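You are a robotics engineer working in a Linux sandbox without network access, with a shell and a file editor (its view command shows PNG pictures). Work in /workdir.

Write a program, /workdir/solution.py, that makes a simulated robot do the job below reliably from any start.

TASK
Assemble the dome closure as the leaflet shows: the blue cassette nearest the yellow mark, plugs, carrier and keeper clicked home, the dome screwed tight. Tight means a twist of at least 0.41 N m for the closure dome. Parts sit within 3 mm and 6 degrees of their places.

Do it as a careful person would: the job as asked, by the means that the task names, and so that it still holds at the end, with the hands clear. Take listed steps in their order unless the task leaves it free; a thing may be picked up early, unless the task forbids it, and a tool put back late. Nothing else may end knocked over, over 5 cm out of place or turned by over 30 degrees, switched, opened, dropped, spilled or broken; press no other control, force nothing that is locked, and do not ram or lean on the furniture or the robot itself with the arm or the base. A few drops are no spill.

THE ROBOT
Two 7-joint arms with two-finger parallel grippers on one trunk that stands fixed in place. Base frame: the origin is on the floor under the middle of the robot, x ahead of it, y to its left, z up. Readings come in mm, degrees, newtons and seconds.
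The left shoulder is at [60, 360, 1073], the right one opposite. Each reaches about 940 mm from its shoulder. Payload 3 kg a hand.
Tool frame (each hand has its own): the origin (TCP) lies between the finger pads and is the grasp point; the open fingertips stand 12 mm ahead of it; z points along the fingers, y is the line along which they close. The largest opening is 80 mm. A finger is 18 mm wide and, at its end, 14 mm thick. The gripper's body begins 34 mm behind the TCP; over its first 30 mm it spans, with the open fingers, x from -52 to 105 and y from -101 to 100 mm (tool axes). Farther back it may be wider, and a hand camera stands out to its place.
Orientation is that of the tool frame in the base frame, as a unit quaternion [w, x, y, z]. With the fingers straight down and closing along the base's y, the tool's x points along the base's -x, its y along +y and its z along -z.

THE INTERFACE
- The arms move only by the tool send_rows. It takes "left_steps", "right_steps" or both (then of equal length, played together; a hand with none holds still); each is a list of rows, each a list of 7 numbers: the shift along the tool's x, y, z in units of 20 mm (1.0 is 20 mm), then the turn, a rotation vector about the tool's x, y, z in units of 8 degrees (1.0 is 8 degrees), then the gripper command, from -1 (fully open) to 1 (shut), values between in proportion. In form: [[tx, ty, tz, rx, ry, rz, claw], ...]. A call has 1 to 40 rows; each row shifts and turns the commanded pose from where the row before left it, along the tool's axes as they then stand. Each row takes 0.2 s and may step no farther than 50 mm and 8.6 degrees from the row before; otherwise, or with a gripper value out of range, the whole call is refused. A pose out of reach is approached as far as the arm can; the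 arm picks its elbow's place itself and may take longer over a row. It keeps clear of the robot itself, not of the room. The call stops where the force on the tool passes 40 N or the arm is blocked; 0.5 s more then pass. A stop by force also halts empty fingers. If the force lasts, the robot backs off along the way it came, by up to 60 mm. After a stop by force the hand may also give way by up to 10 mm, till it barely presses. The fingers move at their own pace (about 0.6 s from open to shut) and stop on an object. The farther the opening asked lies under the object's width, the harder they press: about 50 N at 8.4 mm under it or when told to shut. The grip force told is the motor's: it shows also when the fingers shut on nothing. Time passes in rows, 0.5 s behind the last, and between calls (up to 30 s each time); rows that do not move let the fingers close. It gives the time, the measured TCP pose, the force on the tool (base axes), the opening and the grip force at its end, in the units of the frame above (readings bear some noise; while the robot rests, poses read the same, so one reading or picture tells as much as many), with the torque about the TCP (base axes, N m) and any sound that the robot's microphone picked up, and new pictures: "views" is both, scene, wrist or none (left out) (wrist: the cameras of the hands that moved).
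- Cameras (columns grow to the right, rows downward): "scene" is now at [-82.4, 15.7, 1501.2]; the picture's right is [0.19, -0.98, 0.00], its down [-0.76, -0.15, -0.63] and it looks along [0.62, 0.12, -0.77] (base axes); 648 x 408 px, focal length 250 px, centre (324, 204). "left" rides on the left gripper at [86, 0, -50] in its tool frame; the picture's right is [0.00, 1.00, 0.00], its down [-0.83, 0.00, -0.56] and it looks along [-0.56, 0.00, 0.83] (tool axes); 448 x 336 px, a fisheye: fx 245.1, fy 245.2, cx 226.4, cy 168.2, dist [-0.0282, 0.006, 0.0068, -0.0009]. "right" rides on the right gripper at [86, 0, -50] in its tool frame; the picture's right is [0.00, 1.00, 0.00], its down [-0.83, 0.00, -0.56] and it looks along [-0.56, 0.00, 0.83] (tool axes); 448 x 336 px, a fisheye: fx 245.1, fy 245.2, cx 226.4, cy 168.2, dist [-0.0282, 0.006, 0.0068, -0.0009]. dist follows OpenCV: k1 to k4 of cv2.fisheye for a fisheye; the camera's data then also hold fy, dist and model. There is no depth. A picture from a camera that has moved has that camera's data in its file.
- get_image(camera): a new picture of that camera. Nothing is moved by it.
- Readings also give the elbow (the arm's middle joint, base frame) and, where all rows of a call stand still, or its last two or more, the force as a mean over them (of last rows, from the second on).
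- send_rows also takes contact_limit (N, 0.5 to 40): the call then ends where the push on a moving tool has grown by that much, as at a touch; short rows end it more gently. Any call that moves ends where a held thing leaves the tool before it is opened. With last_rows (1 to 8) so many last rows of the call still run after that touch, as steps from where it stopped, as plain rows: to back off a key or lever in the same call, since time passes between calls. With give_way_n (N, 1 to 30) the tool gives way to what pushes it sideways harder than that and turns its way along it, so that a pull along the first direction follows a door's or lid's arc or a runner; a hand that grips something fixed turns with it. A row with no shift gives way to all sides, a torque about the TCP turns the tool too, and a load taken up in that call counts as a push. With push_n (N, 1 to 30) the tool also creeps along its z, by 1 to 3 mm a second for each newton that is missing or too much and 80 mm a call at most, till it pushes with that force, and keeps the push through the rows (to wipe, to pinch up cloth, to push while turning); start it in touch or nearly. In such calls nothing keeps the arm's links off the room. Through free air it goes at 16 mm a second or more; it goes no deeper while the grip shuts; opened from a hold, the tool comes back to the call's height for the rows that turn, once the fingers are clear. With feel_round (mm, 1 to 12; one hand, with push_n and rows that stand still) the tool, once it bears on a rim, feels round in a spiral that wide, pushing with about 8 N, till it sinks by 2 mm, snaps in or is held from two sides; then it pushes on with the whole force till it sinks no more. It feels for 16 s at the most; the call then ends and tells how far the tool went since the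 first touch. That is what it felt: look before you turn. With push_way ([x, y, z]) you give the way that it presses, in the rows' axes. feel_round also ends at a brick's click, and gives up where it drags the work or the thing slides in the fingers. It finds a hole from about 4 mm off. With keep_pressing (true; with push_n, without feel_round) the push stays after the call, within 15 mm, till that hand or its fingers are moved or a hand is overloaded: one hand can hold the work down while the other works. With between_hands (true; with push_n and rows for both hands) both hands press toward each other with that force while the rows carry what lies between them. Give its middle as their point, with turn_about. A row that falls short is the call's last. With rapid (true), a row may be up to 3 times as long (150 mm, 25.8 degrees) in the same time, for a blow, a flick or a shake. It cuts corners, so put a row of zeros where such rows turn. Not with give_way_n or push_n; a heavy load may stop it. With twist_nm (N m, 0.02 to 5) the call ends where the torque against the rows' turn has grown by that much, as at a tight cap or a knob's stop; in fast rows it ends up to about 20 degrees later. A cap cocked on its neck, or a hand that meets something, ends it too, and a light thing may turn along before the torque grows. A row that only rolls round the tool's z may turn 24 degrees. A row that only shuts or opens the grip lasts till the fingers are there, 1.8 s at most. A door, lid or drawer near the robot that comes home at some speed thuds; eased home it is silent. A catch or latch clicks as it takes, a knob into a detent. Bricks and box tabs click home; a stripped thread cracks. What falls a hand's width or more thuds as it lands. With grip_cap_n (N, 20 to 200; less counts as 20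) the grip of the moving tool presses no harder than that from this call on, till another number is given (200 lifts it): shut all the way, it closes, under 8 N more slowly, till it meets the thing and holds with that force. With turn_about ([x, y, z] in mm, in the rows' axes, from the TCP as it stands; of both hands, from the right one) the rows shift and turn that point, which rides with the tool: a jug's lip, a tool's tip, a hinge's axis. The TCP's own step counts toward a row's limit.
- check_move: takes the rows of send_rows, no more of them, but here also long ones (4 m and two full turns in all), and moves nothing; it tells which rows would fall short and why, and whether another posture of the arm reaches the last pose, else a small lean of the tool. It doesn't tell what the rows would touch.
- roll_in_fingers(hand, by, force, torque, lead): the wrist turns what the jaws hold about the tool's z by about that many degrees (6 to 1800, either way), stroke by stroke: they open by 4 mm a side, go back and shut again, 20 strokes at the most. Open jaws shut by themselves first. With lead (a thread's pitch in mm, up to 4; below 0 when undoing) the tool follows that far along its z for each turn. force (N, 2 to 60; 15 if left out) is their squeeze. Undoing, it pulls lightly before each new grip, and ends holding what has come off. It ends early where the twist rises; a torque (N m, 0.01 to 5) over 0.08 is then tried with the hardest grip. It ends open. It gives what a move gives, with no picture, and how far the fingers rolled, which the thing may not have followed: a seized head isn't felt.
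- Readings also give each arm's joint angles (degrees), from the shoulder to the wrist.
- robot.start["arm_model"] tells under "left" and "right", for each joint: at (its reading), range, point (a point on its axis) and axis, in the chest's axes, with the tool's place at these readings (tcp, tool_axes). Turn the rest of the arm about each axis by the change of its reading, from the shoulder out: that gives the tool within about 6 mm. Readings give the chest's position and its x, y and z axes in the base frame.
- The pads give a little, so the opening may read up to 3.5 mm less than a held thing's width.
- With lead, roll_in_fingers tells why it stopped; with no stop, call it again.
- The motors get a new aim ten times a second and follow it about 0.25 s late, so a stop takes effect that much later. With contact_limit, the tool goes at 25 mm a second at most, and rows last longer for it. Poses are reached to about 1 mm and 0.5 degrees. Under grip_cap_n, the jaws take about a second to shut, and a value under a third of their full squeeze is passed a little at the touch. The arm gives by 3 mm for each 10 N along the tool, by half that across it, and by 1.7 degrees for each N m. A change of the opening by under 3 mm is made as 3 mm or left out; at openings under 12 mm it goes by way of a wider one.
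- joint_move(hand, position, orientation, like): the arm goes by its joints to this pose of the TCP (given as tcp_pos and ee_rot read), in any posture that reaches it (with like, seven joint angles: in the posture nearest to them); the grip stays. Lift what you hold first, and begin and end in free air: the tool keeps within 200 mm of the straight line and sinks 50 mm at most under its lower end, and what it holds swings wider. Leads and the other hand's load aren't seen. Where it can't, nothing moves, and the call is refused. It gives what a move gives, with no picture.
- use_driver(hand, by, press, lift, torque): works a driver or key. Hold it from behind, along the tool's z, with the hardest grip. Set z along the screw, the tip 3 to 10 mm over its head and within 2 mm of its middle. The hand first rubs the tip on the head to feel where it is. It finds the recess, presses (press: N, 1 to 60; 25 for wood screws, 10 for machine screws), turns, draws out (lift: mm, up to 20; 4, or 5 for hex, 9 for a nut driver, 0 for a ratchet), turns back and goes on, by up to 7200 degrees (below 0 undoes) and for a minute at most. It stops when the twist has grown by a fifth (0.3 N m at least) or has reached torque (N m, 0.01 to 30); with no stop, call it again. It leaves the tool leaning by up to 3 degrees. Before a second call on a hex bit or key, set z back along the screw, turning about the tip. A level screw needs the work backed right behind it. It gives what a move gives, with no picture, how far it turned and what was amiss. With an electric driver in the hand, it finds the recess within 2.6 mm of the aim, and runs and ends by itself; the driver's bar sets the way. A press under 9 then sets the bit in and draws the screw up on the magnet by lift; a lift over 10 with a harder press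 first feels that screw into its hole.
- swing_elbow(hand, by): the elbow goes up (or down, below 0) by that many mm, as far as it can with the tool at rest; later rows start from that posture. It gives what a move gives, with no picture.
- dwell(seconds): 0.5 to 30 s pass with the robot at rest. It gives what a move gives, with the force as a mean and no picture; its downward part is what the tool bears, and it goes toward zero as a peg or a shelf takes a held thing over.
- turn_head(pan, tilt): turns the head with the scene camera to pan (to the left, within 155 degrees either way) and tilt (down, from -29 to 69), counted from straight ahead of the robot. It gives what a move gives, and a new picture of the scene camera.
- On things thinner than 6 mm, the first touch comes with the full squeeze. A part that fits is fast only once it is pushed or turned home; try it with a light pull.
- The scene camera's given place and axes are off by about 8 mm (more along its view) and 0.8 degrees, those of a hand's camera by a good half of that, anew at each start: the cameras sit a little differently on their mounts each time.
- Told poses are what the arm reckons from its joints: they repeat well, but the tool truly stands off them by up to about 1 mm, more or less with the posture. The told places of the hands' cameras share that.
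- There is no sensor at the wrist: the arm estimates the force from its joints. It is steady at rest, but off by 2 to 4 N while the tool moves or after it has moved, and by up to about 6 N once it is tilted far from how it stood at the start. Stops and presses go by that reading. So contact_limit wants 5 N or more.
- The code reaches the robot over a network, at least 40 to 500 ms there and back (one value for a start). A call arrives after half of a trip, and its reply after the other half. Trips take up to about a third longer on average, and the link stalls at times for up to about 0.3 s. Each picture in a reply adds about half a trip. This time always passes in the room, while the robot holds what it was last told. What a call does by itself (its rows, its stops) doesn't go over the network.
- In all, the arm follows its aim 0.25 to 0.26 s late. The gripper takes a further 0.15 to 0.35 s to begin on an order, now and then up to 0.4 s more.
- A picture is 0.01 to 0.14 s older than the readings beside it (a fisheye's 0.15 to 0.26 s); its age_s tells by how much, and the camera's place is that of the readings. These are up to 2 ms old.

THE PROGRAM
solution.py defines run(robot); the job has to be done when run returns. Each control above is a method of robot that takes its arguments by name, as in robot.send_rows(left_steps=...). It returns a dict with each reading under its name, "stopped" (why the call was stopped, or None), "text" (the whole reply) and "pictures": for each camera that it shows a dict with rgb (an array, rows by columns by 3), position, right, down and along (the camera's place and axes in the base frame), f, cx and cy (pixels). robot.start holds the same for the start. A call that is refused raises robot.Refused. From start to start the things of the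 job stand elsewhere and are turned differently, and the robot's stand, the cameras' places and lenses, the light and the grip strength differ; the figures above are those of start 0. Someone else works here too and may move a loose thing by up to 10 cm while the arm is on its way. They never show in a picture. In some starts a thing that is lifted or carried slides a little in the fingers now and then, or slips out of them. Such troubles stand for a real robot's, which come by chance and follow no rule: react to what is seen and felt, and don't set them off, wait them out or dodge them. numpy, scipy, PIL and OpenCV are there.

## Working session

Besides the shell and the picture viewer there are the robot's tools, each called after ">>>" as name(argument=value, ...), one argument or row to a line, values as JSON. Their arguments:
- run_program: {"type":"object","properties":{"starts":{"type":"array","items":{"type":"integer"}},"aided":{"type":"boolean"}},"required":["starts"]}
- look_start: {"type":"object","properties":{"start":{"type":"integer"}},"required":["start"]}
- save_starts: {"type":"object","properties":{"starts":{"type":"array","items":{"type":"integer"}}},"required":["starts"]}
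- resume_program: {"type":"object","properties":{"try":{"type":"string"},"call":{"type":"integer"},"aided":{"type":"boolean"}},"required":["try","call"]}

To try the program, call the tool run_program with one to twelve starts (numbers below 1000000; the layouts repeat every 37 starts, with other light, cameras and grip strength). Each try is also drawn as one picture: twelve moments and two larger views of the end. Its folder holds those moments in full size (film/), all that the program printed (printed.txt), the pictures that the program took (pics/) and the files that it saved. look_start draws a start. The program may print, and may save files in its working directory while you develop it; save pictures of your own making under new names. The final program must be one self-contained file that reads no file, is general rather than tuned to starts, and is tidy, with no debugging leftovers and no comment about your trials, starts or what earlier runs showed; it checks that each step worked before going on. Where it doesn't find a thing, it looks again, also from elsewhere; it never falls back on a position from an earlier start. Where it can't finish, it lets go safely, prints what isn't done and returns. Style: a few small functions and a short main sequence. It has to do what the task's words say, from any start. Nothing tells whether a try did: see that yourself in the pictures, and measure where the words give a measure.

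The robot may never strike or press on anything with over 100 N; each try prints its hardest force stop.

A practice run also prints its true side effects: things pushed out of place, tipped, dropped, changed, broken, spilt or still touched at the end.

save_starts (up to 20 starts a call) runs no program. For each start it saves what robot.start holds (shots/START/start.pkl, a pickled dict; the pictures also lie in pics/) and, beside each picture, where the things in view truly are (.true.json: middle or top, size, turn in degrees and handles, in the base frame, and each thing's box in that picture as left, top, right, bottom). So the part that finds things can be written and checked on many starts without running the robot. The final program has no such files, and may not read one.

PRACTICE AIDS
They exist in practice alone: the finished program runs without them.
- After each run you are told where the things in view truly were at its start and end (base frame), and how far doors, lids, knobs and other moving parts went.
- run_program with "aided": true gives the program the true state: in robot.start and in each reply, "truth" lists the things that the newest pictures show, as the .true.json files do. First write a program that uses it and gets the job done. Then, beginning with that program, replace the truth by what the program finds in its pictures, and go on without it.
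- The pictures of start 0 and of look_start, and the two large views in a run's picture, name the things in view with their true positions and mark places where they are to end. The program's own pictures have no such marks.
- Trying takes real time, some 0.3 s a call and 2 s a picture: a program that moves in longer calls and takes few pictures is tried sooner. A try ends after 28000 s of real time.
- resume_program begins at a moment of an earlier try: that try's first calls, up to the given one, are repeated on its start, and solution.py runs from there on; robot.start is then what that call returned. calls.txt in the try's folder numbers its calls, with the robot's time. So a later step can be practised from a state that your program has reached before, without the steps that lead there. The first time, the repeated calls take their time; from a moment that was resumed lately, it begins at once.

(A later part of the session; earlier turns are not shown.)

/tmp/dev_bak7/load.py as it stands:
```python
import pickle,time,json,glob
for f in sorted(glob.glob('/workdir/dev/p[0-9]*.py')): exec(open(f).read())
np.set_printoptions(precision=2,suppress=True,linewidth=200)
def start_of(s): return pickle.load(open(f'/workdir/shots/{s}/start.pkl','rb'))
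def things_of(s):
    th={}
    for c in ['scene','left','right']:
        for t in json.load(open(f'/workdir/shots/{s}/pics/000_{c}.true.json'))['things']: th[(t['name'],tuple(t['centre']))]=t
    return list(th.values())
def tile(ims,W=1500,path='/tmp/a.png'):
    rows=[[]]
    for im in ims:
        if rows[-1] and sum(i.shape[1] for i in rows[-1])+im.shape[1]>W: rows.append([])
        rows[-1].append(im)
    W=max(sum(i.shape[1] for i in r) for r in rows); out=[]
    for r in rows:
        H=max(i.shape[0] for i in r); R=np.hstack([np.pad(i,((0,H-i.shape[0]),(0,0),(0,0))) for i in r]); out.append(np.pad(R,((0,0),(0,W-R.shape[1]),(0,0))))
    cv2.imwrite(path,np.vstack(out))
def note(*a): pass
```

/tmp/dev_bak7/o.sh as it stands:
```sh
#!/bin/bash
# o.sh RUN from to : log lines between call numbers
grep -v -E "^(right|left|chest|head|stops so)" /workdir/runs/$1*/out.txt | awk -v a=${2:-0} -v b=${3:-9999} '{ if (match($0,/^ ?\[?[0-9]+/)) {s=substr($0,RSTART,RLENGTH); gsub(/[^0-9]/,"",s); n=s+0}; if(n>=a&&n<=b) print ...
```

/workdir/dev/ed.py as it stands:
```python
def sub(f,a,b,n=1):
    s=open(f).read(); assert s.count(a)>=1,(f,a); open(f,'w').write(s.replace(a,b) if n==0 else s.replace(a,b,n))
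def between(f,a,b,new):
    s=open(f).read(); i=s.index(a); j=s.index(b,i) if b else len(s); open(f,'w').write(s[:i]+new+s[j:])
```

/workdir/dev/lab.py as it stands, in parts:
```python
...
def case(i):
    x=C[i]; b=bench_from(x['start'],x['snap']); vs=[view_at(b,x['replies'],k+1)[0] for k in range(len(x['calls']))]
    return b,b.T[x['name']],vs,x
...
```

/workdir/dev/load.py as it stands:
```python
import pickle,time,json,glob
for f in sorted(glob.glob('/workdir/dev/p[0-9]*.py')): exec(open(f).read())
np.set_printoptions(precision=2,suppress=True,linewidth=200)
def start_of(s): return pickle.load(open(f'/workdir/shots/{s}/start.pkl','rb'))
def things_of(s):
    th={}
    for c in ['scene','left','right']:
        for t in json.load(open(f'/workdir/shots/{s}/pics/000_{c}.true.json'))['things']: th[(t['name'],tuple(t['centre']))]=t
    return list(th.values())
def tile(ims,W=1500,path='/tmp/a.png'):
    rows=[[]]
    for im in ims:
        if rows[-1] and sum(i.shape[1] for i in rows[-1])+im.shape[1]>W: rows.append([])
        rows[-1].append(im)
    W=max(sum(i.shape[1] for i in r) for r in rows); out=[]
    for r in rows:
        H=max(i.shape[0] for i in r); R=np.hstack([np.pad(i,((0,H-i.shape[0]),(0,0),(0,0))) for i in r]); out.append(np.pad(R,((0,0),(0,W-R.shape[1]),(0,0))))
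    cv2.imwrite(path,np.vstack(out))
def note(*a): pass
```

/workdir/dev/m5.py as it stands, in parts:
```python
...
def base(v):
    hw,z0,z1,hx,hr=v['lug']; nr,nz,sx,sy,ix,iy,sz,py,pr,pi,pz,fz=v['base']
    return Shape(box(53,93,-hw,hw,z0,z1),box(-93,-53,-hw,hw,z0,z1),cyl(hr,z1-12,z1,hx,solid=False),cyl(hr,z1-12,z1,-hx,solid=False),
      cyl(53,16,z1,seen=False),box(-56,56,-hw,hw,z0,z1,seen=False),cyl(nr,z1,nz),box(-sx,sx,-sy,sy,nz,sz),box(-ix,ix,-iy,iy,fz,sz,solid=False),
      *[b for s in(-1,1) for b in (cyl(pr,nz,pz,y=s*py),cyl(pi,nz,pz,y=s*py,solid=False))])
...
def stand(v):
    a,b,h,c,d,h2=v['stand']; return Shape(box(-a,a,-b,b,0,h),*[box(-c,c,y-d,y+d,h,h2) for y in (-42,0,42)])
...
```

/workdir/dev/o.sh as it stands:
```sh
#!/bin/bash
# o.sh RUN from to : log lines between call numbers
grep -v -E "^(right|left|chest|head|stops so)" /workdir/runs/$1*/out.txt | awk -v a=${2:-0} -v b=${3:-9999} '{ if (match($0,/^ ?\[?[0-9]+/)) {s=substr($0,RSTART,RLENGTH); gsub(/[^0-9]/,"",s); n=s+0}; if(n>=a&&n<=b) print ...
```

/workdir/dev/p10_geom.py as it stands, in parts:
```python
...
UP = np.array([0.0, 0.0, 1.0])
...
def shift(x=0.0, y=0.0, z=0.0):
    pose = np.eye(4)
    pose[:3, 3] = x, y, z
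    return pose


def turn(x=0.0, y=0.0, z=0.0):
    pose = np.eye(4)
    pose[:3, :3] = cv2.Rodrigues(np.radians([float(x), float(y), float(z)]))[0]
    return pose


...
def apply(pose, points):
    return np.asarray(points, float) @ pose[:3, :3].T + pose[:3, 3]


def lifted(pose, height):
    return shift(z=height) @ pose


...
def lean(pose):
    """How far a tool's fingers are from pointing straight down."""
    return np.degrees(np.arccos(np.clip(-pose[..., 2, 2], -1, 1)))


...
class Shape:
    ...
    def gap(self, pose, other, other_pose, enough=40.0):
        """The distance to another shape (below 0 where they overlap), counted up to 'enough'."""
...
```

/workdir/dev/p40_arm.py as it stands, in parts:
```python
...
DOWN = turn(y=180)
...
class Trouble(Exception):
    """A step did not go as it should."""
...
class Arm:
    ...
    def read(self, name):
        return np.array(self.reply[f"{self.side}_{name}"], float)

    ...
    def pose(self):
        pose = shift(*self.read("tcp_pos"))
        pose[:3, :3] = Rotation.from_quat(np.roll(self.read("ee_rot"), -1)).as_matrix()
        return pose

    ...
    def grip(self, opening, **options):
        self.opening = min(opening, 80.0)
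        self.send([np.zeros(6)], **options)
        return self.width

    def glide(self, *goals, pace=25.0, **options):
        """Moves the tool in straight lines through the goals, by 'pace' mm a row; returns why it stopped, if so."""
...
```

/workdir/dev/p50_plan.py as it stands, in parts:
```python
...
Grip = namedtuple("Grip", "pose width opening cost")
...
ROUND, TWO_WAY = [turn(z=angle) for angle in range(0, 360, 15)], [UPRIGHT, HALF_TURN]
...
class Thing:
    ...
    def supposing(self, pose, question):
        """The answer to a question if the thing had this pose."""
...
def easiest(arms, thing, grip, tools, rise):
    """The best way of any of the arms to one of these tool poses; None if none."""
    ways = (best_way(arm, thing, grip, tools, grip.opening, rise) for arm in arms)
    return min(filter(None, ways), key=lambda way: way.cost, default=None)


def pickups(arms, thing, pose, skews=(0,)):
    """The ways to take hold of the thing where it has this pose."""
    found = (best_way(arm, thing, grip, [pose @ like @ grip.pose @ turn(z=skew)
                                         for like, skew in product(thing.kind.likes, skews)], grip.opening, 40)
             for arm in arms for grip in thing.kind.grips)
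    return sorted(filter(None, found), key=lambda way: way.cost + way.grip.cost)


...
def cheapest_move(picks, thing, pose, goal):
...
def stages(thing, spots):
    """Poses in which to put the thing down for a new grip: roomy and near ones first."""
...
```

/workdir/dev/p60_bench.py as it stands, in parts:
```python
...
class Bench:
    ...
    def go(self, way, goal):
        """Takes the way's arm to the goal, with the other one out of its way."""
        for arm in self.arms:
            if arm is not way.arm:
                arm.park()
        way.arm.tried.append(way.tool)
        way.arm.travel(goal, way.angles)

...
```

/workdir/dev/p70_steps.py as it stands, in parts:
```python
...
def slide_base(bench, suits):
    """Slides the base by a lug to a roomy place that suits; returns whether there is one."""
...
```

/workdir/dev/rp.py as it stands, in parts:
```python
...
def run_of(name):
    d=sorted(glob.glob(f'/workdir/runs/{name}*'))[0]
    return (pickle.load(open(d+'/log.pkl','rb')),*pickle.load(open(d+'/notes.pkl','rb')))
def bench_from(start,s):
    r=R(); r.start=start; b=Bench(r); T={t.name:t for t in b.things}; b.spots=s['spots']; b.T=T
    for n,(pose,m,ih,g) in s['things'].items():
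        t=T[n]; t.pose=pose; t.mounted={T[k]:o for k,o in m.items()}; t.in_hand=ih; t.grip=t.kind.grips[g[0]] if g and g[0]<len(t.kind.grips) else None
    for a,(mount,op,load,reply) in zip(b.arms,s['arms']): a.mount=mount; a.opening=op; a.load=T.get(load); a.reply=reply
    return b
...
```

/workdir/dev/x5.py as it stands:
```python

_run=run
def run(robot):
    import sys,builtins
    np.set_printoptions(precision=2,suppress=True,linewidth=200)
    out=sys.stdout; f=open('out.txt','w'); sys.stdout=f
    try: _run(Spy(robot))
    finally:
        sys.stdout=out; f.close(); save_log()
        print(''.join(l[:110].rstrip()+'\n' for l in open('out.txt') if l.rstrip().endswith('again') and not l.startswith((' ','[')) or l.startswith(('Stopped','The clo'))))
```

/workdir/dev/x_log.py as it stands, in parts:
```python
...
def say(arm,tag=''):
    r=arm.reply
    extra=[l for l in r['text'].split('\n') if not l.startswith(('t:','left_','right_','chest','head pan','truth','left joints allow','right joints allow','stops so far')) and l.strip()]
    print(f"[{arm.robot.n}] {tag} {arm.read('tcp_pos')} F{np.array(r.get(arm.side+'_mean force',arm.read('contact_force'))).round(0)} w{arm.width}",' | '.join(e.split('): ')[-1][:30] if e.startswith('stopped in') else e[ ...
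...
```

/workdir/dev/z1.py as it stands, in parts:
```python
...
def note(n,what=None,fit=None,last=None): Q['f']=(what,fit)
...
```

View /tmp/a.png

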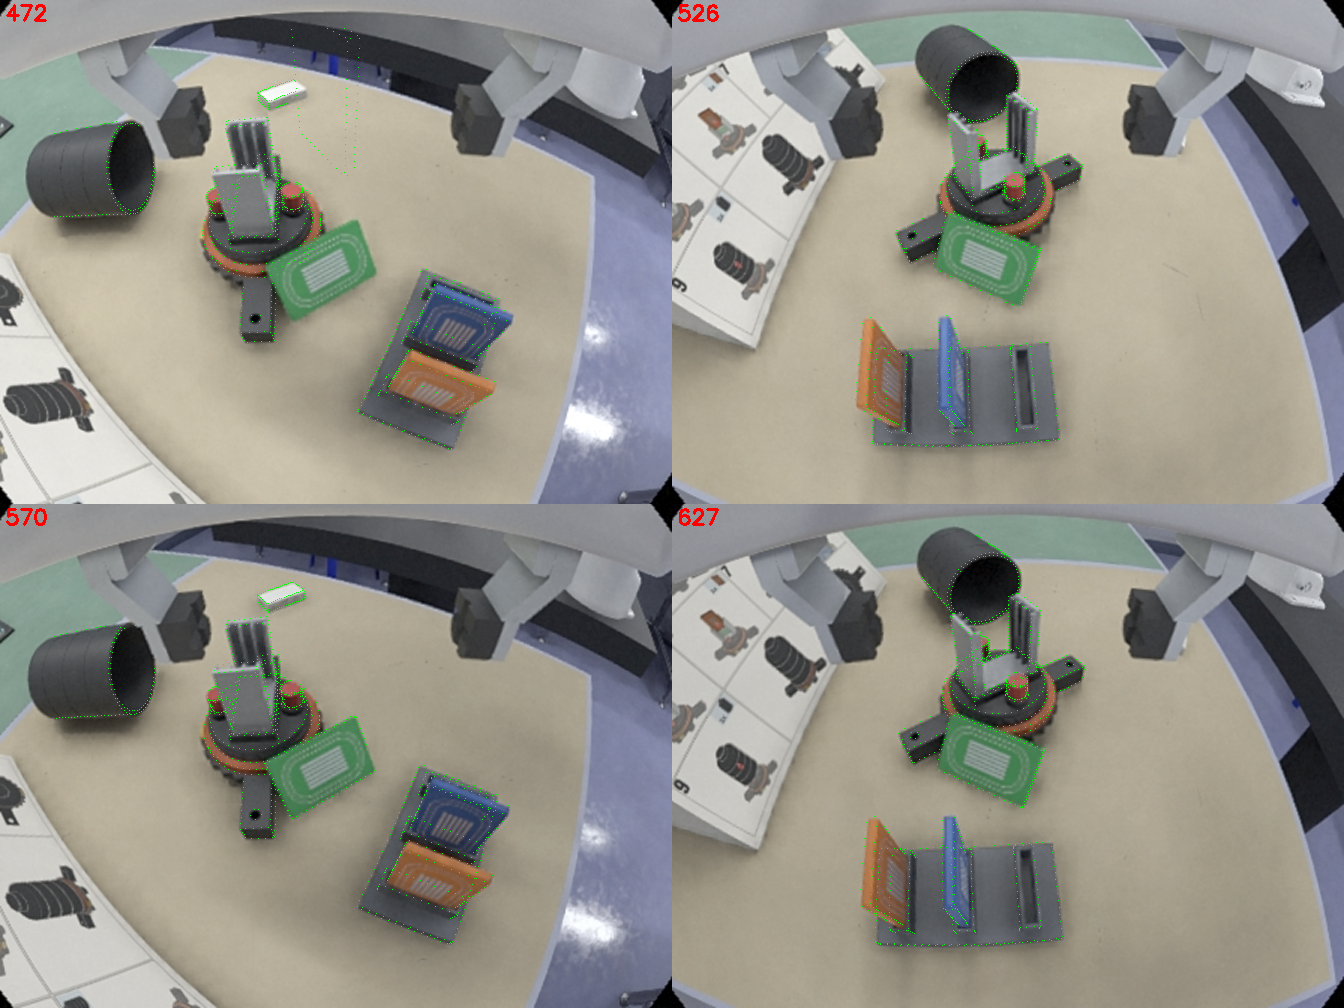

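```bash
cd /workdir/dev; export OMP_NUM_THREADS=1 OPENBLAS_NUM_THREADS=1
python - <<'E'
from ed import *
between('p70_steps.py','def drag(bench','def line_up','''def move_aside(bench, part, suits):
    """Moves the part's nearest loose neighbour whose absence suits; returns whether there is one."""
    fixed = {*bench.base.mounted, *bench.stand.pieces, bench.leaflet}
    for thing in sorted(set(part.others) - fixed, key=lambda t: np.linalg.norm(t.middle - part.middle)):
        if not thing.supposing(lifted(thing.pose, -1000), suits):
            continue
        note('ROOM', thing.name)
        if thing is bench.base and slide_base(bench, suits):
            return True
        picks = [] if thing is bench.base else pickups(bench.arms, thing, thing.pose)
        for move in filter(None, (cheapest_move(picks, thing, thing.pose, stage) for stage in stages(thing, bench.spots))):
            if thing.supposing(move.goal, suits):
                restage(bench, move, thing)
                return True
    return False


def drag_way(bench, part):
    """The way to set the shut fingertips on the part (None if none), and the pull toward its roomiest side."""
    def room(pull):
        return sum(min(part.shape.gap(shift(*pull / k) @ part.pose, t.shape, t.pose) for t in part.others) for k in (1, 2, 4))

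    pull, points = max((40 * like[:3, 0] for like in ROUND), key=room), apply(part.pose, part.shape.cloud)
    top = points[np.argmax(points[:, 2] - np.hypot(*(points - part.middle - pull / 4).T[:2]))]
    tools = [shift(*top + 13 * UP) @ like @ turn(y=pitch) @ DOWN for like, pitch in product(ROUND, (0, 25))]
    return easiest(bench.arms, part, Grip(None, 1, 0, 0), tools, 50), pull


def drag(bench, way, pull):
    arm = way.arm
    bench.go(way, lifted(way.tool, 50))
    arm.grip(0)
    arm.glide(lifted(way.tool, -8), pace=4, contact_limit=6)
    arm.glide(shift(*pull) @ arm.pose, pace=4, push_n=8, push_way=(-arm.pose[2, :3]).tolist())
    say(arm, 'dragged')
    arm.move(lifted(arm.pose, 60), pace=10)


def make_room(bench, part):
    """Moves aside what keeps the hands from the part, or else drags the part out, or else makes room for that."""
    part.astray = True
    if not move_aside(bench, part, lambda: pickups(bench.arms, part, part.pose)):
        way, pull = drag_way(bench, part)
        note('DRAG', part.name, pull, bool(way))
        if way:
            drag(bench, way, pull)
        elif not move_aside(bench, part, lambda: drag_way(bench, part)[0]):
            raise Trouble(f"no way to take the {part.name}")


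''')
E
cat > z2.py <<'E'
exec(open('/workdir/dev/lab.py').read())
P={**pickle.load(open('/tmp/z1_a.pkl','rb')),**pickle.load(open('/tmp/z1_b.pkl','rb'))}
class Done(Exception): pass
def restage(bench,move,thing): raise Done('restage '+thing.name)
def hold_lug(bench,hold): raise Done('slide')
def drag(bench,way,pull): raise Done(f'drag {pull.round()} lean {lean(way.tool):.0f}')
def test(i,b,t):
    t0=time.time()
    try: make_room(b,t)
    except (Done,Trouble) as e: r=str(e)
    print(i,t.name,r,f'{time.time()-t0:.0f}s',flush=True)
for i in [2,17,21,26,31,33,36,38,39,40,45,48]:
    b,t,vs,x=case(i); t.pose=P[i]; test(i,b,t)
L,start,N=run_of('042_start131'); b=bench_from(start,[s for r,s in N if s['n']==526][0]); test(131,b,b.T['green cassette'])
E
python z2.py
```

```text
2 blue cassette drag [ 20. -35.   0.] lean 25 1s
17 second plug drag [-35.  20.   0.] lean 25 5s
21 second plug drag [ 10. -39.   0.] lean 25 9s
26 blue cassette drag [ -0. -40.   0.] lean 25 2s
31 green cassette restage carrier 9s
33 blue cassette restage second plug 3s
36 first plug drag [ 20. -35.   0.] lean 25 6s
38 green cassette drag [ -0. -40.   0.] lean 0 4s
39 orange cassette drag [10. 39.  0.] lean 25 2s
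40 blue cassette drag [-20. -35.   0.] lean 0 2s
45 green cassette restage carrier 3s
48 second plug slide 3s
131 green cassette drag [10. 39.  0.] lean 25 1s
```

```bash
cd /workdir/dev; python - <<'E'
from ed import *
sub('p70_steps.py','''    part.astray = True
    if not move_aside''','''    if not move_aside''')
sub('p70_steps.py','''        if way:
            drag(bench, way, pull)''','''        if way:
            part.astray = True
            drag(bench, way, pull)''')
E
./build.sh x_truth.py x_log.py x_chaos.py x5.py
```

```text
(no output)
```

>>> run_program(
  starts=[131,130,136,137,138,139,140,141],
  aided=true,
)

```text
start 131: the program ran to its end; ended at 3615 s after 2091 calls; force stops 0; side effects: none; picture: runs/043_start131/film.png
truly, at the start (base frame, mm): closure base middle [641.0, 44.0, 766.0], turned 32.0 degrees; blue splice cassette middle [662.0, 215.0, 788.0], turned -87.0 degrees; orange splice cassette middle [704.0, 218.0, 788.0], turned -87.0 degrees; green splice cassette middle [621.0, 213.0, 788.0], turned -87.0 degrees; sealing ring middle [521.0, -267.0, 744.0], turned -28.0 degrees; port plug middle [568.0, -90.0, 748.0], turned 71.0 degrees; port plug middle [556.0, 242.0, 748.0], turned 90.0 degrees; cassette carrier middle [443.0, 125.0, 755.0], turned 146.0 degrees; cassette keeper middle [437.0, -78.0, 747.0], turned -26.0 degrees; closure dome middle [689.0, -167.0, 787.0], turned -152.0 degrees; slotted stand middle [662.0, 215.0, 753.0], turned -87.0 degrees
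truly, at the end (base frame, mm): closure base middle [511.0, -2.0, 766.0], turned 0.0 degrees; sealing ring middle [511.0, -3.0, 768.0], turned 170.0 degrees; closure dome middle [511.0, -2.0, 844.0], turned -41.0 degrees
ring: dropped on purpose; trying again
first plug: the first plug isn't where it was; trying again
first plug: dropped on purpose; trying again
green cassette: dropped on purpose; trying again
green cassette: the base isn't where it was; trying again
green cassette: the green cassette has slipped out of the fingers; trying again
orange cassette: dropped on purpose; trying again
blue cassette: the blue cassette can't be set in as it is held; trying again
blue cassette: dropped on purpose; trying again
keeper: dropped on purpose; trying again
dome: the twist doesn't rise; trying again
The closure is assembled and its dome is tight.

start 130: the program ran to its end; ended at 3184 s after 1920 calls; force stops 0; side effects: none; picture: runs/043_start130/film.png
truly, at the start (base frame, mm): closure base middle [543.0, -271.0, 766.0], turned -74.0 degrees; blue splice cassette middle [586.0, -86.0, 788.0], turned -91.0 degrees; orange splice cassette middle [628.0, -87.0, 788.0], turned -91.0 degrees; green splice cassette middle [544.0, -85.0, 788.0], turned -91.0 degrees; sealing ring middle [417.0, -488.0, 744.0], turned 91.0 degrees; port plug middle [286.0, -288.0, 748.0], turned 51.0 degrees; port plug middle [598.0, -413.0, 748.0], turned 95.0 degrees; cassette carrier middle [360.0, -150.0, 755.0], turned -86.0 degrees; cassette keeper middle [304.0, -366.0, 747.0], turned -101.0 degrees; closure dome middle [582.0, -531.0, 787.0], turned 75.0 degrees; slotted stand middle [586.0, -86.0, 753.0], turned -91.0 degrees
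truly, at the end (base frame, mm): closure base middle [382.0, -145.0, 766.0], turned -8.0 degrees; blue splice cassette middle [381.0, -154.0, 834.0], turned 172.0 degrees; orange splice cassette middle [382.0, -145.0, 834.0], turned -8.0 degrees; green splice cassette middle [384.0, -136.0, 834.0], turned -8.0 degrees; sealing ring middle [382.0, -145.0, 768.0], turned -46.0 degrees; port plug middle [378.0, -174.0, 795.0], turned -60.0 degrees; port plug middle [386.0, -116.0, 795.0], turned 27.0 degrees; cassette carrier middle [382.0, -145.0, 818.0], turned -8.0 degrees; cassette keeper middle [551.0, -219.0, 756.0], turned 90.0 degrees; closure dome middle [582.0, -531.0, 787.0], turned 75.0 degrees
second plug: dropped on purpose; trying again
carrier: dropped on purpose; trying again
green cassette: dropped on purpose; trying again
blue cassette: dropped on purpose; trying again
keeper: dropped on purpose; trying again
keeper: the keeper isn't seen in the fingers as it was taken; trying again
keeper: the keeper doesn't go in; trying again
keeper: the keeper doesn't go in; trying again
keeper: the keeper doesn't go in; trying again
keeper: stopped in row 3 (right hand): the force on the tool changed by as much as was asked; the commanded po
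keeper: stopped in row 3 (right hand): the force on the tool changed by as much as was asked; the commanded po
keeper: the keeper doesn't go in; trying again
keeper: the keeper doesn't go in; trying again
keeper: the keeper doesn't go in; trying again
Stopped: keeper FAILED [('cassette keeper', [391.0, -143.0, 885.0], 180)]. Not done: the keeper isn't set in,

start 136: the program ran to its end; ended at 1917 s after 1128 calls; force stops 1, the hardest at 42 N; side effects: none; picture: runs/043_start136/film.png
truly, at the start (base frame, mm): closure base middle [679.0, 17.0, 766.0], turned -48.0 degrees; blue splice cassette middle [616.0, 191.0, 788.0], turned -62.0 degrees; orange splice cassette middle [653.0, 211.0, 788.0], turned -62.0 degrees; green splice cassette middle [579.0, 171.0, 788.0], turned -62.0 degrees; sealing ring middle [542.0, -60.0, 744.0], turned -150.0 degrees; port plug middle [782.0, -195.0, 748.0], turned -161.0 degrees; port plug middle [835.0, 61.0, 748.0], turned -161.0 degrees; cassette carrier middle [469.0, 30.0, 755.0], turned -37.0 degrees; cassette keeper middle [706.0, -185.0, 747.0], turned -117.0 degrees; closure dome middle [876.0, -74.0, 812.0], turned -44.0 degrees; slotted stand middle [616.0, 191.0, 753.0], turned -62.0 degrees
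truly, at the end (base frame, mm): closure base middle [511.0, -20.0, 766.0], turned -91.0 degrees; sealing ring middle [511.0, -21.0, 768.0], turned -147.0 degrees; closure dome middle [511.0, -20.0, 844.0], turned 40.0 degrees
second plug: dropped on purpose; trying again
green cassette: dropped on purpose; trying again
orange cassette: dropped on purpose; trying again
blue cassette: dropped on purpose; trying again
The closure is assembled and its dome is tight.

start 137: the program ran to its end; ended at 2292 s after 1280 calls; force stops 0; side effects: none; picture: runs/043_start137/film.png
truly, at the start (base frame, mm): closure base middle [520.0, 73.0, 766.0], turned -30.0 degrees; blue splice cassette middle [532.0, 230.0, 788.0], turned -81.0 degrees; orange splice cassette middle [573.0, 236.0, 788.0], turned -81.0 degrees; green splice cassette middle [490.0, 223.0, 788.0], turned -81.0 degrees; sealing ring middle [444.0, -159.0, 744.0], turned -81.0 degrees; port plug middle [412.0, 313.0, 748.0], turned -116.0 degrees; port plug middle [429.0, 263.0, 748.0], turned 44.0 degrees; cassette carrier middle [513.0, 328.0, 755.0], turned 96.0 degrees; cassette keeper middle [705.0, -2.0, 747.0], turned 0.0 degrees; closure dome middle [650.0, -171.0, 787.0], turned -100.0 degrees; slotted stand middle [532.0, 230.0, 753.0], turned -81.0 degrees
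truly, at the end (base frame, mm): closure base middle [470.0, -22.0, 766.0], turned -1.0 degrees; sealing ring middle [470.0, -22.0, 768.0], turned -37.0 degrees; closure dome middle [470.0, -22.0, 844.0], turned -43.0 degrees
first plug: dropped on purpose; trying again
second plug: dropped on purpose; trying again
carrier: the carrier has slipped out of the fingers; trying again
green cassette: dropped on purpose; trying again
orange cassette: dropped on purpose; trying again
orange cassette: the orange cassette has slipped out of the fingers; trying again
blue cassette: dropped on purpose; trying again
dome: dropped on purpose; trying again
The closure is assembled and its dome is tight.

start 138: the program ran to its end; ended at 2454 s after 1378 calls; force stops 0; side effects: none; picture: runs/043_start138/film.png
truly, at the start (base frame, mm): closure base middle [586.0, 55.0, 766.0], turned -21.0 degrees; blue splice cassette middle [668.0, 218.0, 788.0], turned -85.0 degrees; orange splice cassette middle [710.0, 222.0, 788.0], turned -85.0 degrees; green splice cassette middle [626.0, 215.0, 788.0], turned -85.0 degrees; sealing ring middle [554.0, -182.0, 744.0], turned 23.0 degrees; port plug middle [735.0, -6.0, 748.0], turned 2.0 degrees; port plug middle [740.0, 33.0, 748.0], turned 122.0 degrees; cassette carrier middle [411.0, -34.0, 755.0], turned -97.0 degrees; cassette keeper middle [400.0, -149.0, 747.0], turned -48.0 degrees; closure dome middle [712.0, -194.0, 787.0], turned -1.0 degrees; slotted stand middle [668.0, 218.0, 753.0], turned -85.0 degrees
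truly, at the end (base frame, mm): closure base middle [586.0, 54.0, 766.0], turned -21.0 degrees; blue splice cassette middle [669.0, 209.0, 786.0], turned -85.0 degrees; orange splice cassette middle [586.0, 54.0, 834.0], turned -21.0 degrees; green splice cassette middle [589.0, 62.0, 834.0], turned -21.0 degrees; sealing ring middle [586.0, 54.0, 768.0], turned 24.0 degrees; port plug middle [575.0, 27.0, 795.0], turned 36.0 degrees; port plug middle [596.0, 81.0, 795.0], turned -111.0 degrees; cassette carrier middle [586.0, 54.0, 818.0], turned 159.0 degrees; cassette keeper middle [400.0, -149.0, 747.0], turned -48.0 degrees; closure dome middle [712.0, -194.0, 787.0], turned -1.0 degrees
first plug: dropped on purpose; trying again
second plug: dropped on purpose; trying again
green cassette: dropped on purpose; trying again
orange cassette: dropped on purpose; trying again
blue cassette: dropped on purpose; trying again
blue cassette: stopped in row 5 (left hand): the force on the tool changed by as much as was asked; the comman
blue cassette: stopped in row 6 (left hand): the force on the tool changed by as much as was asked; the comman
blue cassette: the blue cassette isn't held as it should be; trying again
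blue cassette: stopped in row 6 (left hand): the force on the tool changed by as much as was asked; the comman
blue cassette: the blue cassette isn't held as it should be; trying again
blue cassette: the blue cassette isn't held as it should be; trying again
blue cassette: stopped in row 6 (left hand): the force on the tool changed by as much as was asked; the comman
blue cassette: the blue cassette isn't held as it should be; trying again
blue cassette: stopped in row 6 (left hand): the force on the tool changed by as much as was asked; the comman
blue cassette: the blue cassette isn't held as it should be; trying again
blue cassette: the blue cassette isn't held as it should be; trying again
blue cassette: stopped in row 6 (left hand): the force on the tool changed by as much as was asked; the comman
blue cassette: stopped in row 6 (left hand): the force on the tool changed by as much as was asked; the comman
blue cassette: the blue cassette isn't held as it should be; trying again
Stopped: blue cassette FAILED [('blue splice cassette', [669.0, 209.0, 786.0], 67)]. Not done: the blue casset

start 139: the program ran to its end; ended at 1721 s after 941 calls; force stops 0; side effects: none; picture: runs/043_start139/film.png
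truly, at the start (base frame, mm): closure base middle [596.0, 96.0, 766.0], turned 134.0 degrees; blue splice cassette middle [461.0, 227.0, 788.0], turned -35.0 degrees; orange splice cassette middle [485.0, 262.0, 788.0], turned -35.0 degrees; green splice cassette middle [437.0, 193.0, 788.0], turned -35.0 degrees; sealing ring middle [608.0, -111.0, 744.0], turned 51.0 degrees; port plug middle [332.0, 81.0, 748.0], turned 111.0 degrees; port plug middle [697.0, -58.0, 748.0], turned -107.0 degrees; cassette carrier middle [515.0, -25.0, 755.0], turned -145.0 degrees; cassette keeper middle [454.0, 74.0, 747.0], turned -178.0 degrees; closure dome middle [788.0, 12.0, 787.0], turned 132.0 degrees; leaflet middle [723.0, 371.0, 873.0], turned -41.0 degrees; slotted stand middle [461.0, 227.0, 753.0], turned -35.0 degrees
truly, at the end (base frame, mm): closure base middle [569.0, -80.0, 766.0], turned -180.0 degrees; sealing ring middle [568.0, -81.0, 768.0], turned 139.0 degrees; closure dome middle [569.0, -80.0, 844.0], turned 64.0 degrees
second plug: dropped on purpose; trying again
green cassette: dropped on purpose; trying again
orange cassette: dropped on purpose; trying again
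blue cassette: dropped on purpose; trying again
The closure is assembled and its dome is tight.

start 140: the program ran to its end; ended at 3599 s after 1846 calls; force stops 0; side effects: none; picture: runs/043_start140/film.png
truly, at the start (base frame, mm): closure base middle [560.0, -4.0, 766.0], turned 178.0 degrees; blue splice cassette middle [617.0, 134.0, 788.0], turned -119.0 degrees; orange splice cassette middle [654.0, 114.0, 788.0], turned -119.0 degrees; green splice cassette middle [580.0, 154.0, 788.0], turned -119.0 degrees; sealing ring middle [541.0, -211.0, 744.0], turned 22.0 degrees; port plug middle [509.0, 114.0, 748.0], turned -11.0 degrees; port plug middle [727.0, 49.0, 748.0], turned 153.0 degrees; cassette carrier middle [565.0, 295.0, 755.0], turned 85.0 degrees; cassette keeper middle [470.0, 253.0, 747.0], turned -173.0 degrees; closure dome middle [753.0, -64.0, 787.0], turned 122.0 degrees; slotted stand middle [617.0, 134.0, 753.0], turned -119.0 degrees
truly, at the end (base frame, mm): closure base middle [551.0, -6.0, 766.0], turned -168.0 degrees; sealing ring middle [551.0, -7.0, 768.0], turned 12.0 degrees; closure dome middle [551.0, -6.0, 844.0], turned -43.0 degrees
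first plug: dropped on purpose; trying again
carrier: dropped on purpose; trying again
green cassette: dropped on purpose; trying again
green cassette: no way to take the green cassette; trying again
green cassette: no way to take the green cassette; trying again
green cassette: no way to take the green cassette; trying again
green cassette: no way to take the green cassette; trying again
green cassette: no way to take the green cassette; trying again
green cassette: no way to take the green cassette; trying again
green cassette: no way to take the green cassette; trying again
green cassette: no way to take the green cassette; trying again
green cassette: no way to take the green cassette; trying again
green cassette: the green cassette doesn't go in; trying again
orange cassette: dropped on purpose; trying again
blue cassette: dropped on purpose; trying again
blue cassette: the blue cassette has slipped out of the fingers; trying again
dome: dropped on purpose; trying again
The closure is assembled and its dome is tight.

start 141: the program ran to its end; ended at 1948 s after 1145 calls; force stops 1, the hardest at 42 N; side effects: none; picture: runs/043_start141/film.png
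truly, at the start (base frame, mm): closure base middle [566.0, 105.0, 766.0], turned 134.0 degrees; blue splice cassette middle [449.0, 251.0, 788.0], turned -66.0 degrees; orange splice cassette middle [488.0, 268.0, 788.0], turned -66.0 degrees; green splice cassette middle [411.0, 234.0, 788.0], turned -66.0 degrees; sealing ring middle [610.0, -129.0, 744.0], turned -109.0 degrees; port plug middle [694.0, 164.0, 748.0], turned -30.0 degrees; port plug middle [327.0, 135.0, 748.0], turned 130.0 degrees; cassette carrier middle [616.0, 205.0, 755.0], turned 48.0 degrees; cassette keeper middle [406.0, 87.0, 747.0], turned -176.0 degrees; closure dome middle [765.0, 36.0, 787.0], turned -19.0 degrees; slotted stand middle [449.0, 251.0, 753.0], turned -66.0 degrees
truly, at the end (base frame, mm): closure base middle [568.0, 105.0, 766.0], turned 133.0 degrees; sealing ring middle [568.0, 106.0, 768.0], turned -20.0 degrees; closure dome middle [568.0, 105.0, 844.0], turned 62.0 degrees
first plug: dropped on purpose; trying again
second plug: dropped on purpose; trying again
carrier: dropped on purpose; trying again
carrier: the carrier isn't where it was; trying again
green cassette: dropped on purpose; trying again
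blue cassette: dropped on purpose; trying again
The closure is assembled and its dome is tight.
```

```bash
cd /workdir/dev; f(){ grep "$2" ../runs/043_start$1/out.txt | sed -E 's/ +/ /g' | cut -c1-140 | head -${3:-30}; echo; }; f 130 "CHAOS keeper\|keeper fallen\|PLAN keeper\|^keeper\|DRAG\|ROOM" 34; f 138 "CHAOS blue\|blue cassette fallen\|PLAN blue\|^blue" 12; f 140 "CHAOS green\|green cassette fallen\|PLAN green\|DRAG\|ROOM\|SLIDE" 40; f 131 "twist\|rolled\|dome down\|^dome" 60 | cut -c1-110 | uniq | head -50
```

```text
 727 PLAN keeper right [5] 1.1 direct
 753 CHAOS keeper [ 527.2 -277.1 900.7 0.6 0.4 -87.2]
keeper: dropped on purpose; trying again
 805 keeper fallen c0.28 3/33 q0.55 n840 [ 418.7 -285.2 755.8 116.7 137.1 -0. ] E[-0. -0. 2.]
 805 ROOM base
 864 keeper fallen c0.24 0/33 q0.40 n841 [ 420.6 -285.9 758.4 124.8 -108.1 -27.8] E[-1. -1. 5.]
 864 PLAN keeper left [8] 5.4 [ 494.8 -255.2 757. 91.5 -37.9 -33.5]
keeper: the keeper isn't seen in the fingers as it was taken; trying again
 938 keeper fallen c0.30 3/33 q0.59 n811 [ 479.7 -273.7 755.4 -61.5 -169.1 0. ] E[1. 0. 2.]
 938 PLAN keeper right [8] 7.4 [ 556.8 -220. 757. 74.4 -74.4 -65.8]
 978 PLAN keeper right [6] 3.1 direct
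keeper: the keeper doesn't go in; trying again
 1088 keeper fallen c0.46 2/33 q0.49 n840 [ 565. -203.8 760. 64.3 153.6 36.8] 
 1088 PLAN keeper right [8] 10.4 [ 556.8 -220. 757. 74.4 -74.4 -65.8]
 1121 PLAN keeper left [0] 0.8 direct
keeper: the keeper doesn't go in; trying again
 1269 keeper fallen c0.49 4/33 q0.51 n815 [ 548.2 -223.6 758.8 -1. -173.8 -45.5] E[-1. -0. 6.]
 1269 PLAN keeper right [8] 12.6 [ 556.8 -220. 757. 74.4 -74.4 -65.8]
 1306 PLAN keeper left [3] 2.1 direct
keeper: the keeper doesn't go in; trying again
 1460 keeper fallen c0.33 1/33 q0.56 n802 [ 551.1 -218.8 757.2 180. -0.4 -0. ] E[ 1. -1. 3.]
 1460 PLAN keeper right [8] 15.5 [ 556.8 -220. 757. 74.4 -74.4 -65.8]
 1498 PLAN keeper right [6] 7.6 direct
keeper: stopped in row 3 (right hand): the force on the tool changed by as much as was asked; the commanded pose now lies on the row's line,
 1527 PLAN keeper right [6] 8.4 direct
keeper: stopped in row 3 (right hand): the force on the tool changed by as much as was asked; the commanded pose now lies on the row's line,
 1562 PLAN keeper right [6] 7.4 direct
keeper: the keeper doesn't go in; trying again
 1696 keeper fallen c0.27 5/33 q0.70 n657 [ 545.6 -224.2 755.8 -84.9 35.4 -35.4] E[ 0. -0. -0.]
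 1696 PLAN keeper left [6] 4.1 direct
keeper: the keeper doesn't go in; trying again
 1824 keeper fallen c0.28 32/33 q0.65 n588 [ 550.1 -218.5 755.4 -0.6 -127. 127. ] E[ 1. -0. -1.]
 1824 PLAN keeper right [6] 7.9 direct
keeper: the keeper doesn't go in; trying again

 614 PLAN blue cassette left [1] 0.7 direct
 627 CHAOS blue cassette [668.4 218.7 792. 0.3 0.1 -84.8]
blue cassette: dropped on purpose; trying again
 672 blue cassette fallen c0.40 14/32 q0.66 n404 [672.3 172.6 801.7 -90.8 81.8 59.9] E[-0. 1. 0.]
 672 PLAN blue cassette left [1] 1.9 direct
blue cassette: stopped in row 5 (left hand): the force on the tool changed by as much as was asked; the commanded pose now lies on the row's
 713 PLAN blue cassette left [1] 2.6 direct
blue cassette: stopped in row 6 (left hand): the force on the tool changed by as much as was asked; the commanded pose now lies on the row's
 743 PLAN blue cassette right [2] 2.7 [450. -20. 740. 0. 0. 180.]
blue cassette: the blue cassette isn't held as it should be; trying again
 820 blue cassette fallen c0.55 6/32 q0.66 n407 [665.2 246.9 770.7 49. 54. -74.5] E[-0. 1. 0.]
 820 PLAN blue cassette left [1] 2.9 [450. -20. 740. 0. 0. 180.]

 405 PLAN green cassette left [0] 0.5 direct
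 430 CHAOS green cassette [ 579.7 144.4 828. -1. 1.8 -118.4]
 481 green cassette fallen c0.36 18/33 q0.62 n401 [ 590. 136.7 748.8 -10.9 17.9 -116.4] E[ 1. -1. -0.]
 481 DRAG green cassette [10.35 38.64 0. ] False
 522 green cassette fallen c0.20 2/33 q0.66 n301 [ 611. 126.9 823.8 85.1 -143.6 -25.5] E[-2. 1. -1.]
 522 DRAG green cassette [-34.64 20. 0. ] False
 565 green cassette fallen c0.17 26/33 q0.59 n281 [ 590.3 138.4 748.2 -10.3 18.3 -116.3] E[ 1. 0. -1.]
 565 DRAG green cassette [10.35 38.64 0. ] False
 612 green cassette fallen c0.27 2/33 q0.60 n363 [ 610.9 126.2 824.5 88.2 -144.4 -22.5] E[ 0. -0. -1.]
 612 DRAG green cassette [10.35 38.64 0. ] False
 655 green cassette fallen c0.22 0/33 q0.66 n392 [ 611.2 126. 824.1 88. -144.3 -22.2] E[ 0. -1. -1.]
 655 DRAG green cassette [10.35 38.64 0. ] False
 720 green cassette fallen c0.35 0/33 q0.61 n378 [ 611.1 126.1 824.1 88.8 -144.4 -21.8] E[ 1. -1. -1.]
 720 DRAG green cassette [10.35 38.64 0. ] False
 764 green cassette fallen c0.26 4/33 q0.74 n341 [ 611.3 126.3 824.1 88. -144.2 -22.4] E[ 0. -0. -1.]
 764 DRAG green cassette [10.35 38.64 0. ] False
 808 green cassette fallen c0.19 32/33 q0.76 n246 [ 611. 126.9 824. 87.9 -144.3 -22.4] E[-0. 0. -1.]
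 808 DRAG green cassette [10.35 38.64 0. ] False
 851 green cassette fallen c0.25 8/33 q0.58 n349 [ 611. 125.8 823.8 87.9 -144.1 -22.4] E[-0. -1. -1.]
 851 DRAG green cassette [10.35 38.64 0. ] False
 902 green cassette fallen c0.30 8/33 q0.60 n437 [ 591.2 136.6 753. -11.4 17.6 -116. ] E[ 2. -1. 4.]
 902 DRAG green cassette [-40. 0. 0.] True
 957 green cassette fallen c0.47 30/32 q0.71 n477 [606.5 129.7 756.3 -58.6 -34.3 54.8] E[1. 0. 0.]
 957 PLAN green cassette right [0] 0.6 direct
 1065 green cassette fallen c0.42 22/33 q0.74 n513 [ 551. -160.9 739.8 1. 0.5 -0.4] E[ 0. -1. -0.]
 1065 PLAN green cassette left [1] 1.3 direct
 1282 DRAG blue cassette [-38.64 10.35 0. ] True
 1325 DRAG blue cassette [-38.64 10.35 0. ] True
 1372 DRAG blue cassette [-34.64 20. 0. ] True
 1411 DRAG blue cassette [-38.64 10.35 0. ] True

 1877 dome down q0.39 n200 [-0.5 1.5 0.5 0.2 0.2 0. ] E[-1. 1. -0.]
[1879] rolled [470.8 98.9 917.7] F[2. 2. 2.] w71.6 fingers rolled: 900.0 | strokes: 7
[1880] rolled [470.1 99.2 916.9] F[2. 1. 2.] w71.6 fingers rolled: 176.0 | strokes: 4 | stopped: the twist at 
 1882 twist [0.32 0.35]
 1885 twist [0.12 0.1 ]
 1888 twist [ 0.27 -0.01]
 1891 twist [0.7 0.31]
 1894 twist [ 0.87 -0.23]
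 1897 twist [0.48 0.02]
 1900 twist [ 0.69 -0.22]
 1903 twist [ 0.54 -0.01]
 1906 twist [0.52 0.07]
 1909 twist [0.4 0.17]
 1912 twist [0.58 0.06]
 1915 twist [0.89 0.17]
 1918 twist [ 0.58 -0.13]
 1921 twist [ 0.9 -0.16]
 1924 twist [0.52 0.11]
 1927 twist [0.41 0.19]
 1930 twist [ 0.93 -0.09]
 1933 twist [0.52 0.02]
 1936 twist [ 0.52 -0.19]
 1939 twist [ 0.87 -0.12]
 1942 twist [0.92 0.12]
 1945 twist [ 0.94 -0.19]
 1948 twist [ 0.55 -0.16]
 1951 twist [ 0.52 -0.16]
 1954 twist [ 0.54 -0.14]
 1957 twist [0.43 0.13]
 1960 twist [ 0.86 -0.09]
 1963 twist [0.41 0.13]
 1966 twist [0.47 0.16]
 1969 twist [0.31 0.01]
 1972 twist [ 0.58 -0.22]
dome: the twist doesn't rise; trying again
 2051 dome down q0.41 n198 [ 0.1 4.1 -6.9 0.6 0.1 0. ] E[-1. 2. 2.]
[2053] rolled [511.1 -0.5 918.8] F[3. 1. 1.] w72.1 fingers rolled: 1.0 | strokes: 2 | stopped: the twist at th
 2055 twist [0.4 0.58]
 2058 twist [0.47 0.45]
 2061 twist [0.59 0.08]
 2064 twist [ 0.88 -0.11]
 2067 twist [ 0.87 -0.24]
 2070 twist [ 1.05 -0.38]
 2073 dome down q0.45 n198 [ 0.1 1.8 -1.1 0.4 -0.1 0. ] E[-0. 3. 2.]
```

```bash
cd /workdir/dev; export OMP_NUM_THREADS=1 OPENBLAS_NUM_THREADS=1; ./o.sh 043_start131 1800 1880 | tail -14; cat > z8.py <<'E'
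exec(open('/workdir/dev/rp.py').read())
L,start,N=run_of(sys.argv[1])
def yaw(r,s):
    T=Rotation.from_quat(np.roll(r[s+'_ee_rot'],-1)).as_matrix(); return np.degrees(np.arctan2(T[1,1],T[0,1])).round(1)
for c in range(int(sys.argv[2]),int(sys.argv[3]),int(sys.argv[4])):
    n,k,r=L[c-1]; print(c,n[:5],*[f"{s[0]} {np.array(r[s+'_tcp_pos'])} y{yaw(r,s)} w{r[s+'_width']} g{r[s+'_grip_force']} F{np.array(r[s+'_contact_force']).round()}" for s in('left','right')],r.get('heard') or '',(r['stopped'] or '')[:40])
for c in range(int(sys.argv[2])-6,int(sys.argv[3])+40):
    tr=[(t['name'][8:],t['centre'],t['yaw']) for t in L[c-1][2].get('truth') or [] if 'closure' in t['name']]
    if L[c-1][2].get('pictures'): print(c,tr)
E
python z8.py 043_start131 1879 1975 6
```

```text
 1849 dome held q0.65 n68 [-0.1 0.2 0.3 -0.1 -0.9 0.1] E[-1. -0. -1.]
 1849 dome loose q0.65 n68 [-0.5 0.1 0.6 -0.1 -0.5 0.2] E[-1. -0. -1.]
 1851 dome held q0.65 n68 [-0.1 0.1 0.3 -0.1 -0.9 0.2] E[-1. -1. -1.]
 1851 dome loose q0.65 n68 [-0.3 0.1 0.6 -0.1 -0.5 0.2] E[-1. -1. -1.]
[1853] in (0, 0) [471.2 99.2 927.6] F[2. -4. 0.] w47.0 touch 
 1853 off [-0.1 0.2 -0.1 0.2 0. 0.6]
 1856 dome seated q0.66 n90 [-1.1 -0.5 0.1 0.4 0.3 0. ] E[-0. -0. -1.]
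 1856 colour 0.91
 1864 base tracked q0.56 n295 [-0.9 0.2 0.1 -0. 0. -0.4] E[-0. -0. -1.]
 1867 base tracked q0.51 n222 [-0.3 -0.3 0.2 -0. 0. 0.2] E[-1. -1. -1.]
 1877 dome down q0.39 n200 [-0.5 1.5 0.5 0.2 0.2 0. ] E[-1. 1. -0.]
 1877 base tracked q0.53 n434 [-0.3 1.4 -0. 0. 0. 0. ] E[-1. 1. -1.]
[1879] rolled [470.8 98.9 917.7] F[2. 2. 2.] w71.6 fingers rolled: 900.0 | strokes: 7
[1880] rolled [470.1 99.2 916.9] F[2. 1. 2.] w71.6 fingers rolled: 176.0 | strokes: 4 | stopped: the twist at the wrist rose to the torque asked for
1879 roll_ l [470.8  98.9 917.7] y13.9 w71.6 g0.1 F[2. 2. 2.] r [384.6 100.4 759. ] y-91.1 w21.9 g35.5 F[-3. -1. -1.]  
1885 dwell l [470.9  99.3 916.7] y54.4 w47.2 g34.9 F[4. 1. 1.] r [384.6 100.5 759. ] y-91.1 w21.9 g35.8 F[-3. -1. -0.]  
1891 dwell l [471.1  99.2 916.8] y54.1 w47.2 g34.7 F[2. 0. 3.] r [384.9 100.5 759. ] y-91.2 w21.9 g35.1 F[-2. -1. -0.]  
1897 dwell l [471.2  98.9 916.9] y53.3 w47.2 g34.6 F[3. 0. 5.] r [385.1 100.8 759. ] y-91.4 w21.9 g34.8 F[-1.  1. -0.]  
1903 dwell l [471.1  98.4 917.2] y52.4 w47.2 g35.0 F[2. 2. 5.] r [385.2 100.7 758.9] y-91.5 w21.9 g35.5 F[-0.  1. -0.]  
1909 dwell l [471.   98.4 917.3] y51.5 w47.2 g35.2 F[1. 2. 3.] r [385.3 100.5 758.9] y-91.5 w21.9 g35.1 F[ 0. -1. -0.]  
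1915 dwell l [470.9  98.5 917.3] y50.4 w47.2 g34.4 F[2. 0. 3.] r [385.3 100.6 758.9] y-91.7 w21.9 g34.9 F[ 0. -0.  0.]  
1921 dwell l [470.8  98.4 917.3] y49.0 w47.5 g34.9 F[2. 1. 1.] r [385.3 100.5 758.9] y-91.6 w21.9 g34.7 F[-1. -0.  1.]  
1927 dwell l [470.6  98.4 917.3] y48.3 w47.5 g34.9 F[1. 1. 3.] r [385.3 100.3 758.9] y-91.6 w21.9 g34.9 F[-0. -2.  0.]  
1933 dwell l [470.2  98.5 917.3] y46.9 w47.5 g34.9 F[1. 1. 3.] r [385.3 100.4 758.9] y-91.6 w21.9 g35.2 F[-0. -1.  0.]  
1939 dwell l [470.1  98.6 917.3] y46.2 w47.5 g35.0 F[3. 2. 1.] r [385.3 100.3 758.9] y-91.7 w21.9 g35.3 F[-1. -1.  1.]  
1945 dwell l [470.   98.5 917.2] y45.3 w47.2 g35.4 F[4. 2. 1.] r [385.3 100.3 758.9] y-91.6 w21.9 g34.9 F[-1. -1.  1.]  
1951 dwell l [470.   98.6 917.3] y44.1 w47.2 g35.5 F[4. 2. 1.] r [385.3 100.3 758.9] y-91.7 w21.9 g35.1 F[-1. -1.  1.]  
1957 dwell l [470.1  98.5 917.3] y43.1 w47.2 g34.8 F[2. 3. 2.] r [385.3 100.3 758.9] y-91.6 w21.9 g34.6 F[ 0. -2.  0.]  
1963 dwell l [470.4  98.4 917.1] y42.1 w47.2 g35.0 F[-0.  2.  2.] r [385.4 100.3 758.9] y-91.7 w21.9 g35.1 F[ 0. -2.  0.]  
1969 dwell l [470.1  98.5 917.4] y41.0 w47.0 g34.4 F[3. 3. 0.] r [385.4 100.2 759. ] y-91.6 w21.9 g34.8 F[-1. -2.  1.]  
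1877 [('base', [471.0, 99.0, 766.0], -1.0), ('dome', [471.0, 99.0, 853.0], -36.0)]
1999 [('base', [471.0, 98.0, 766.0], -1.0), ('dome', [471.0, 98.0, 844.0], -42.0)]
```

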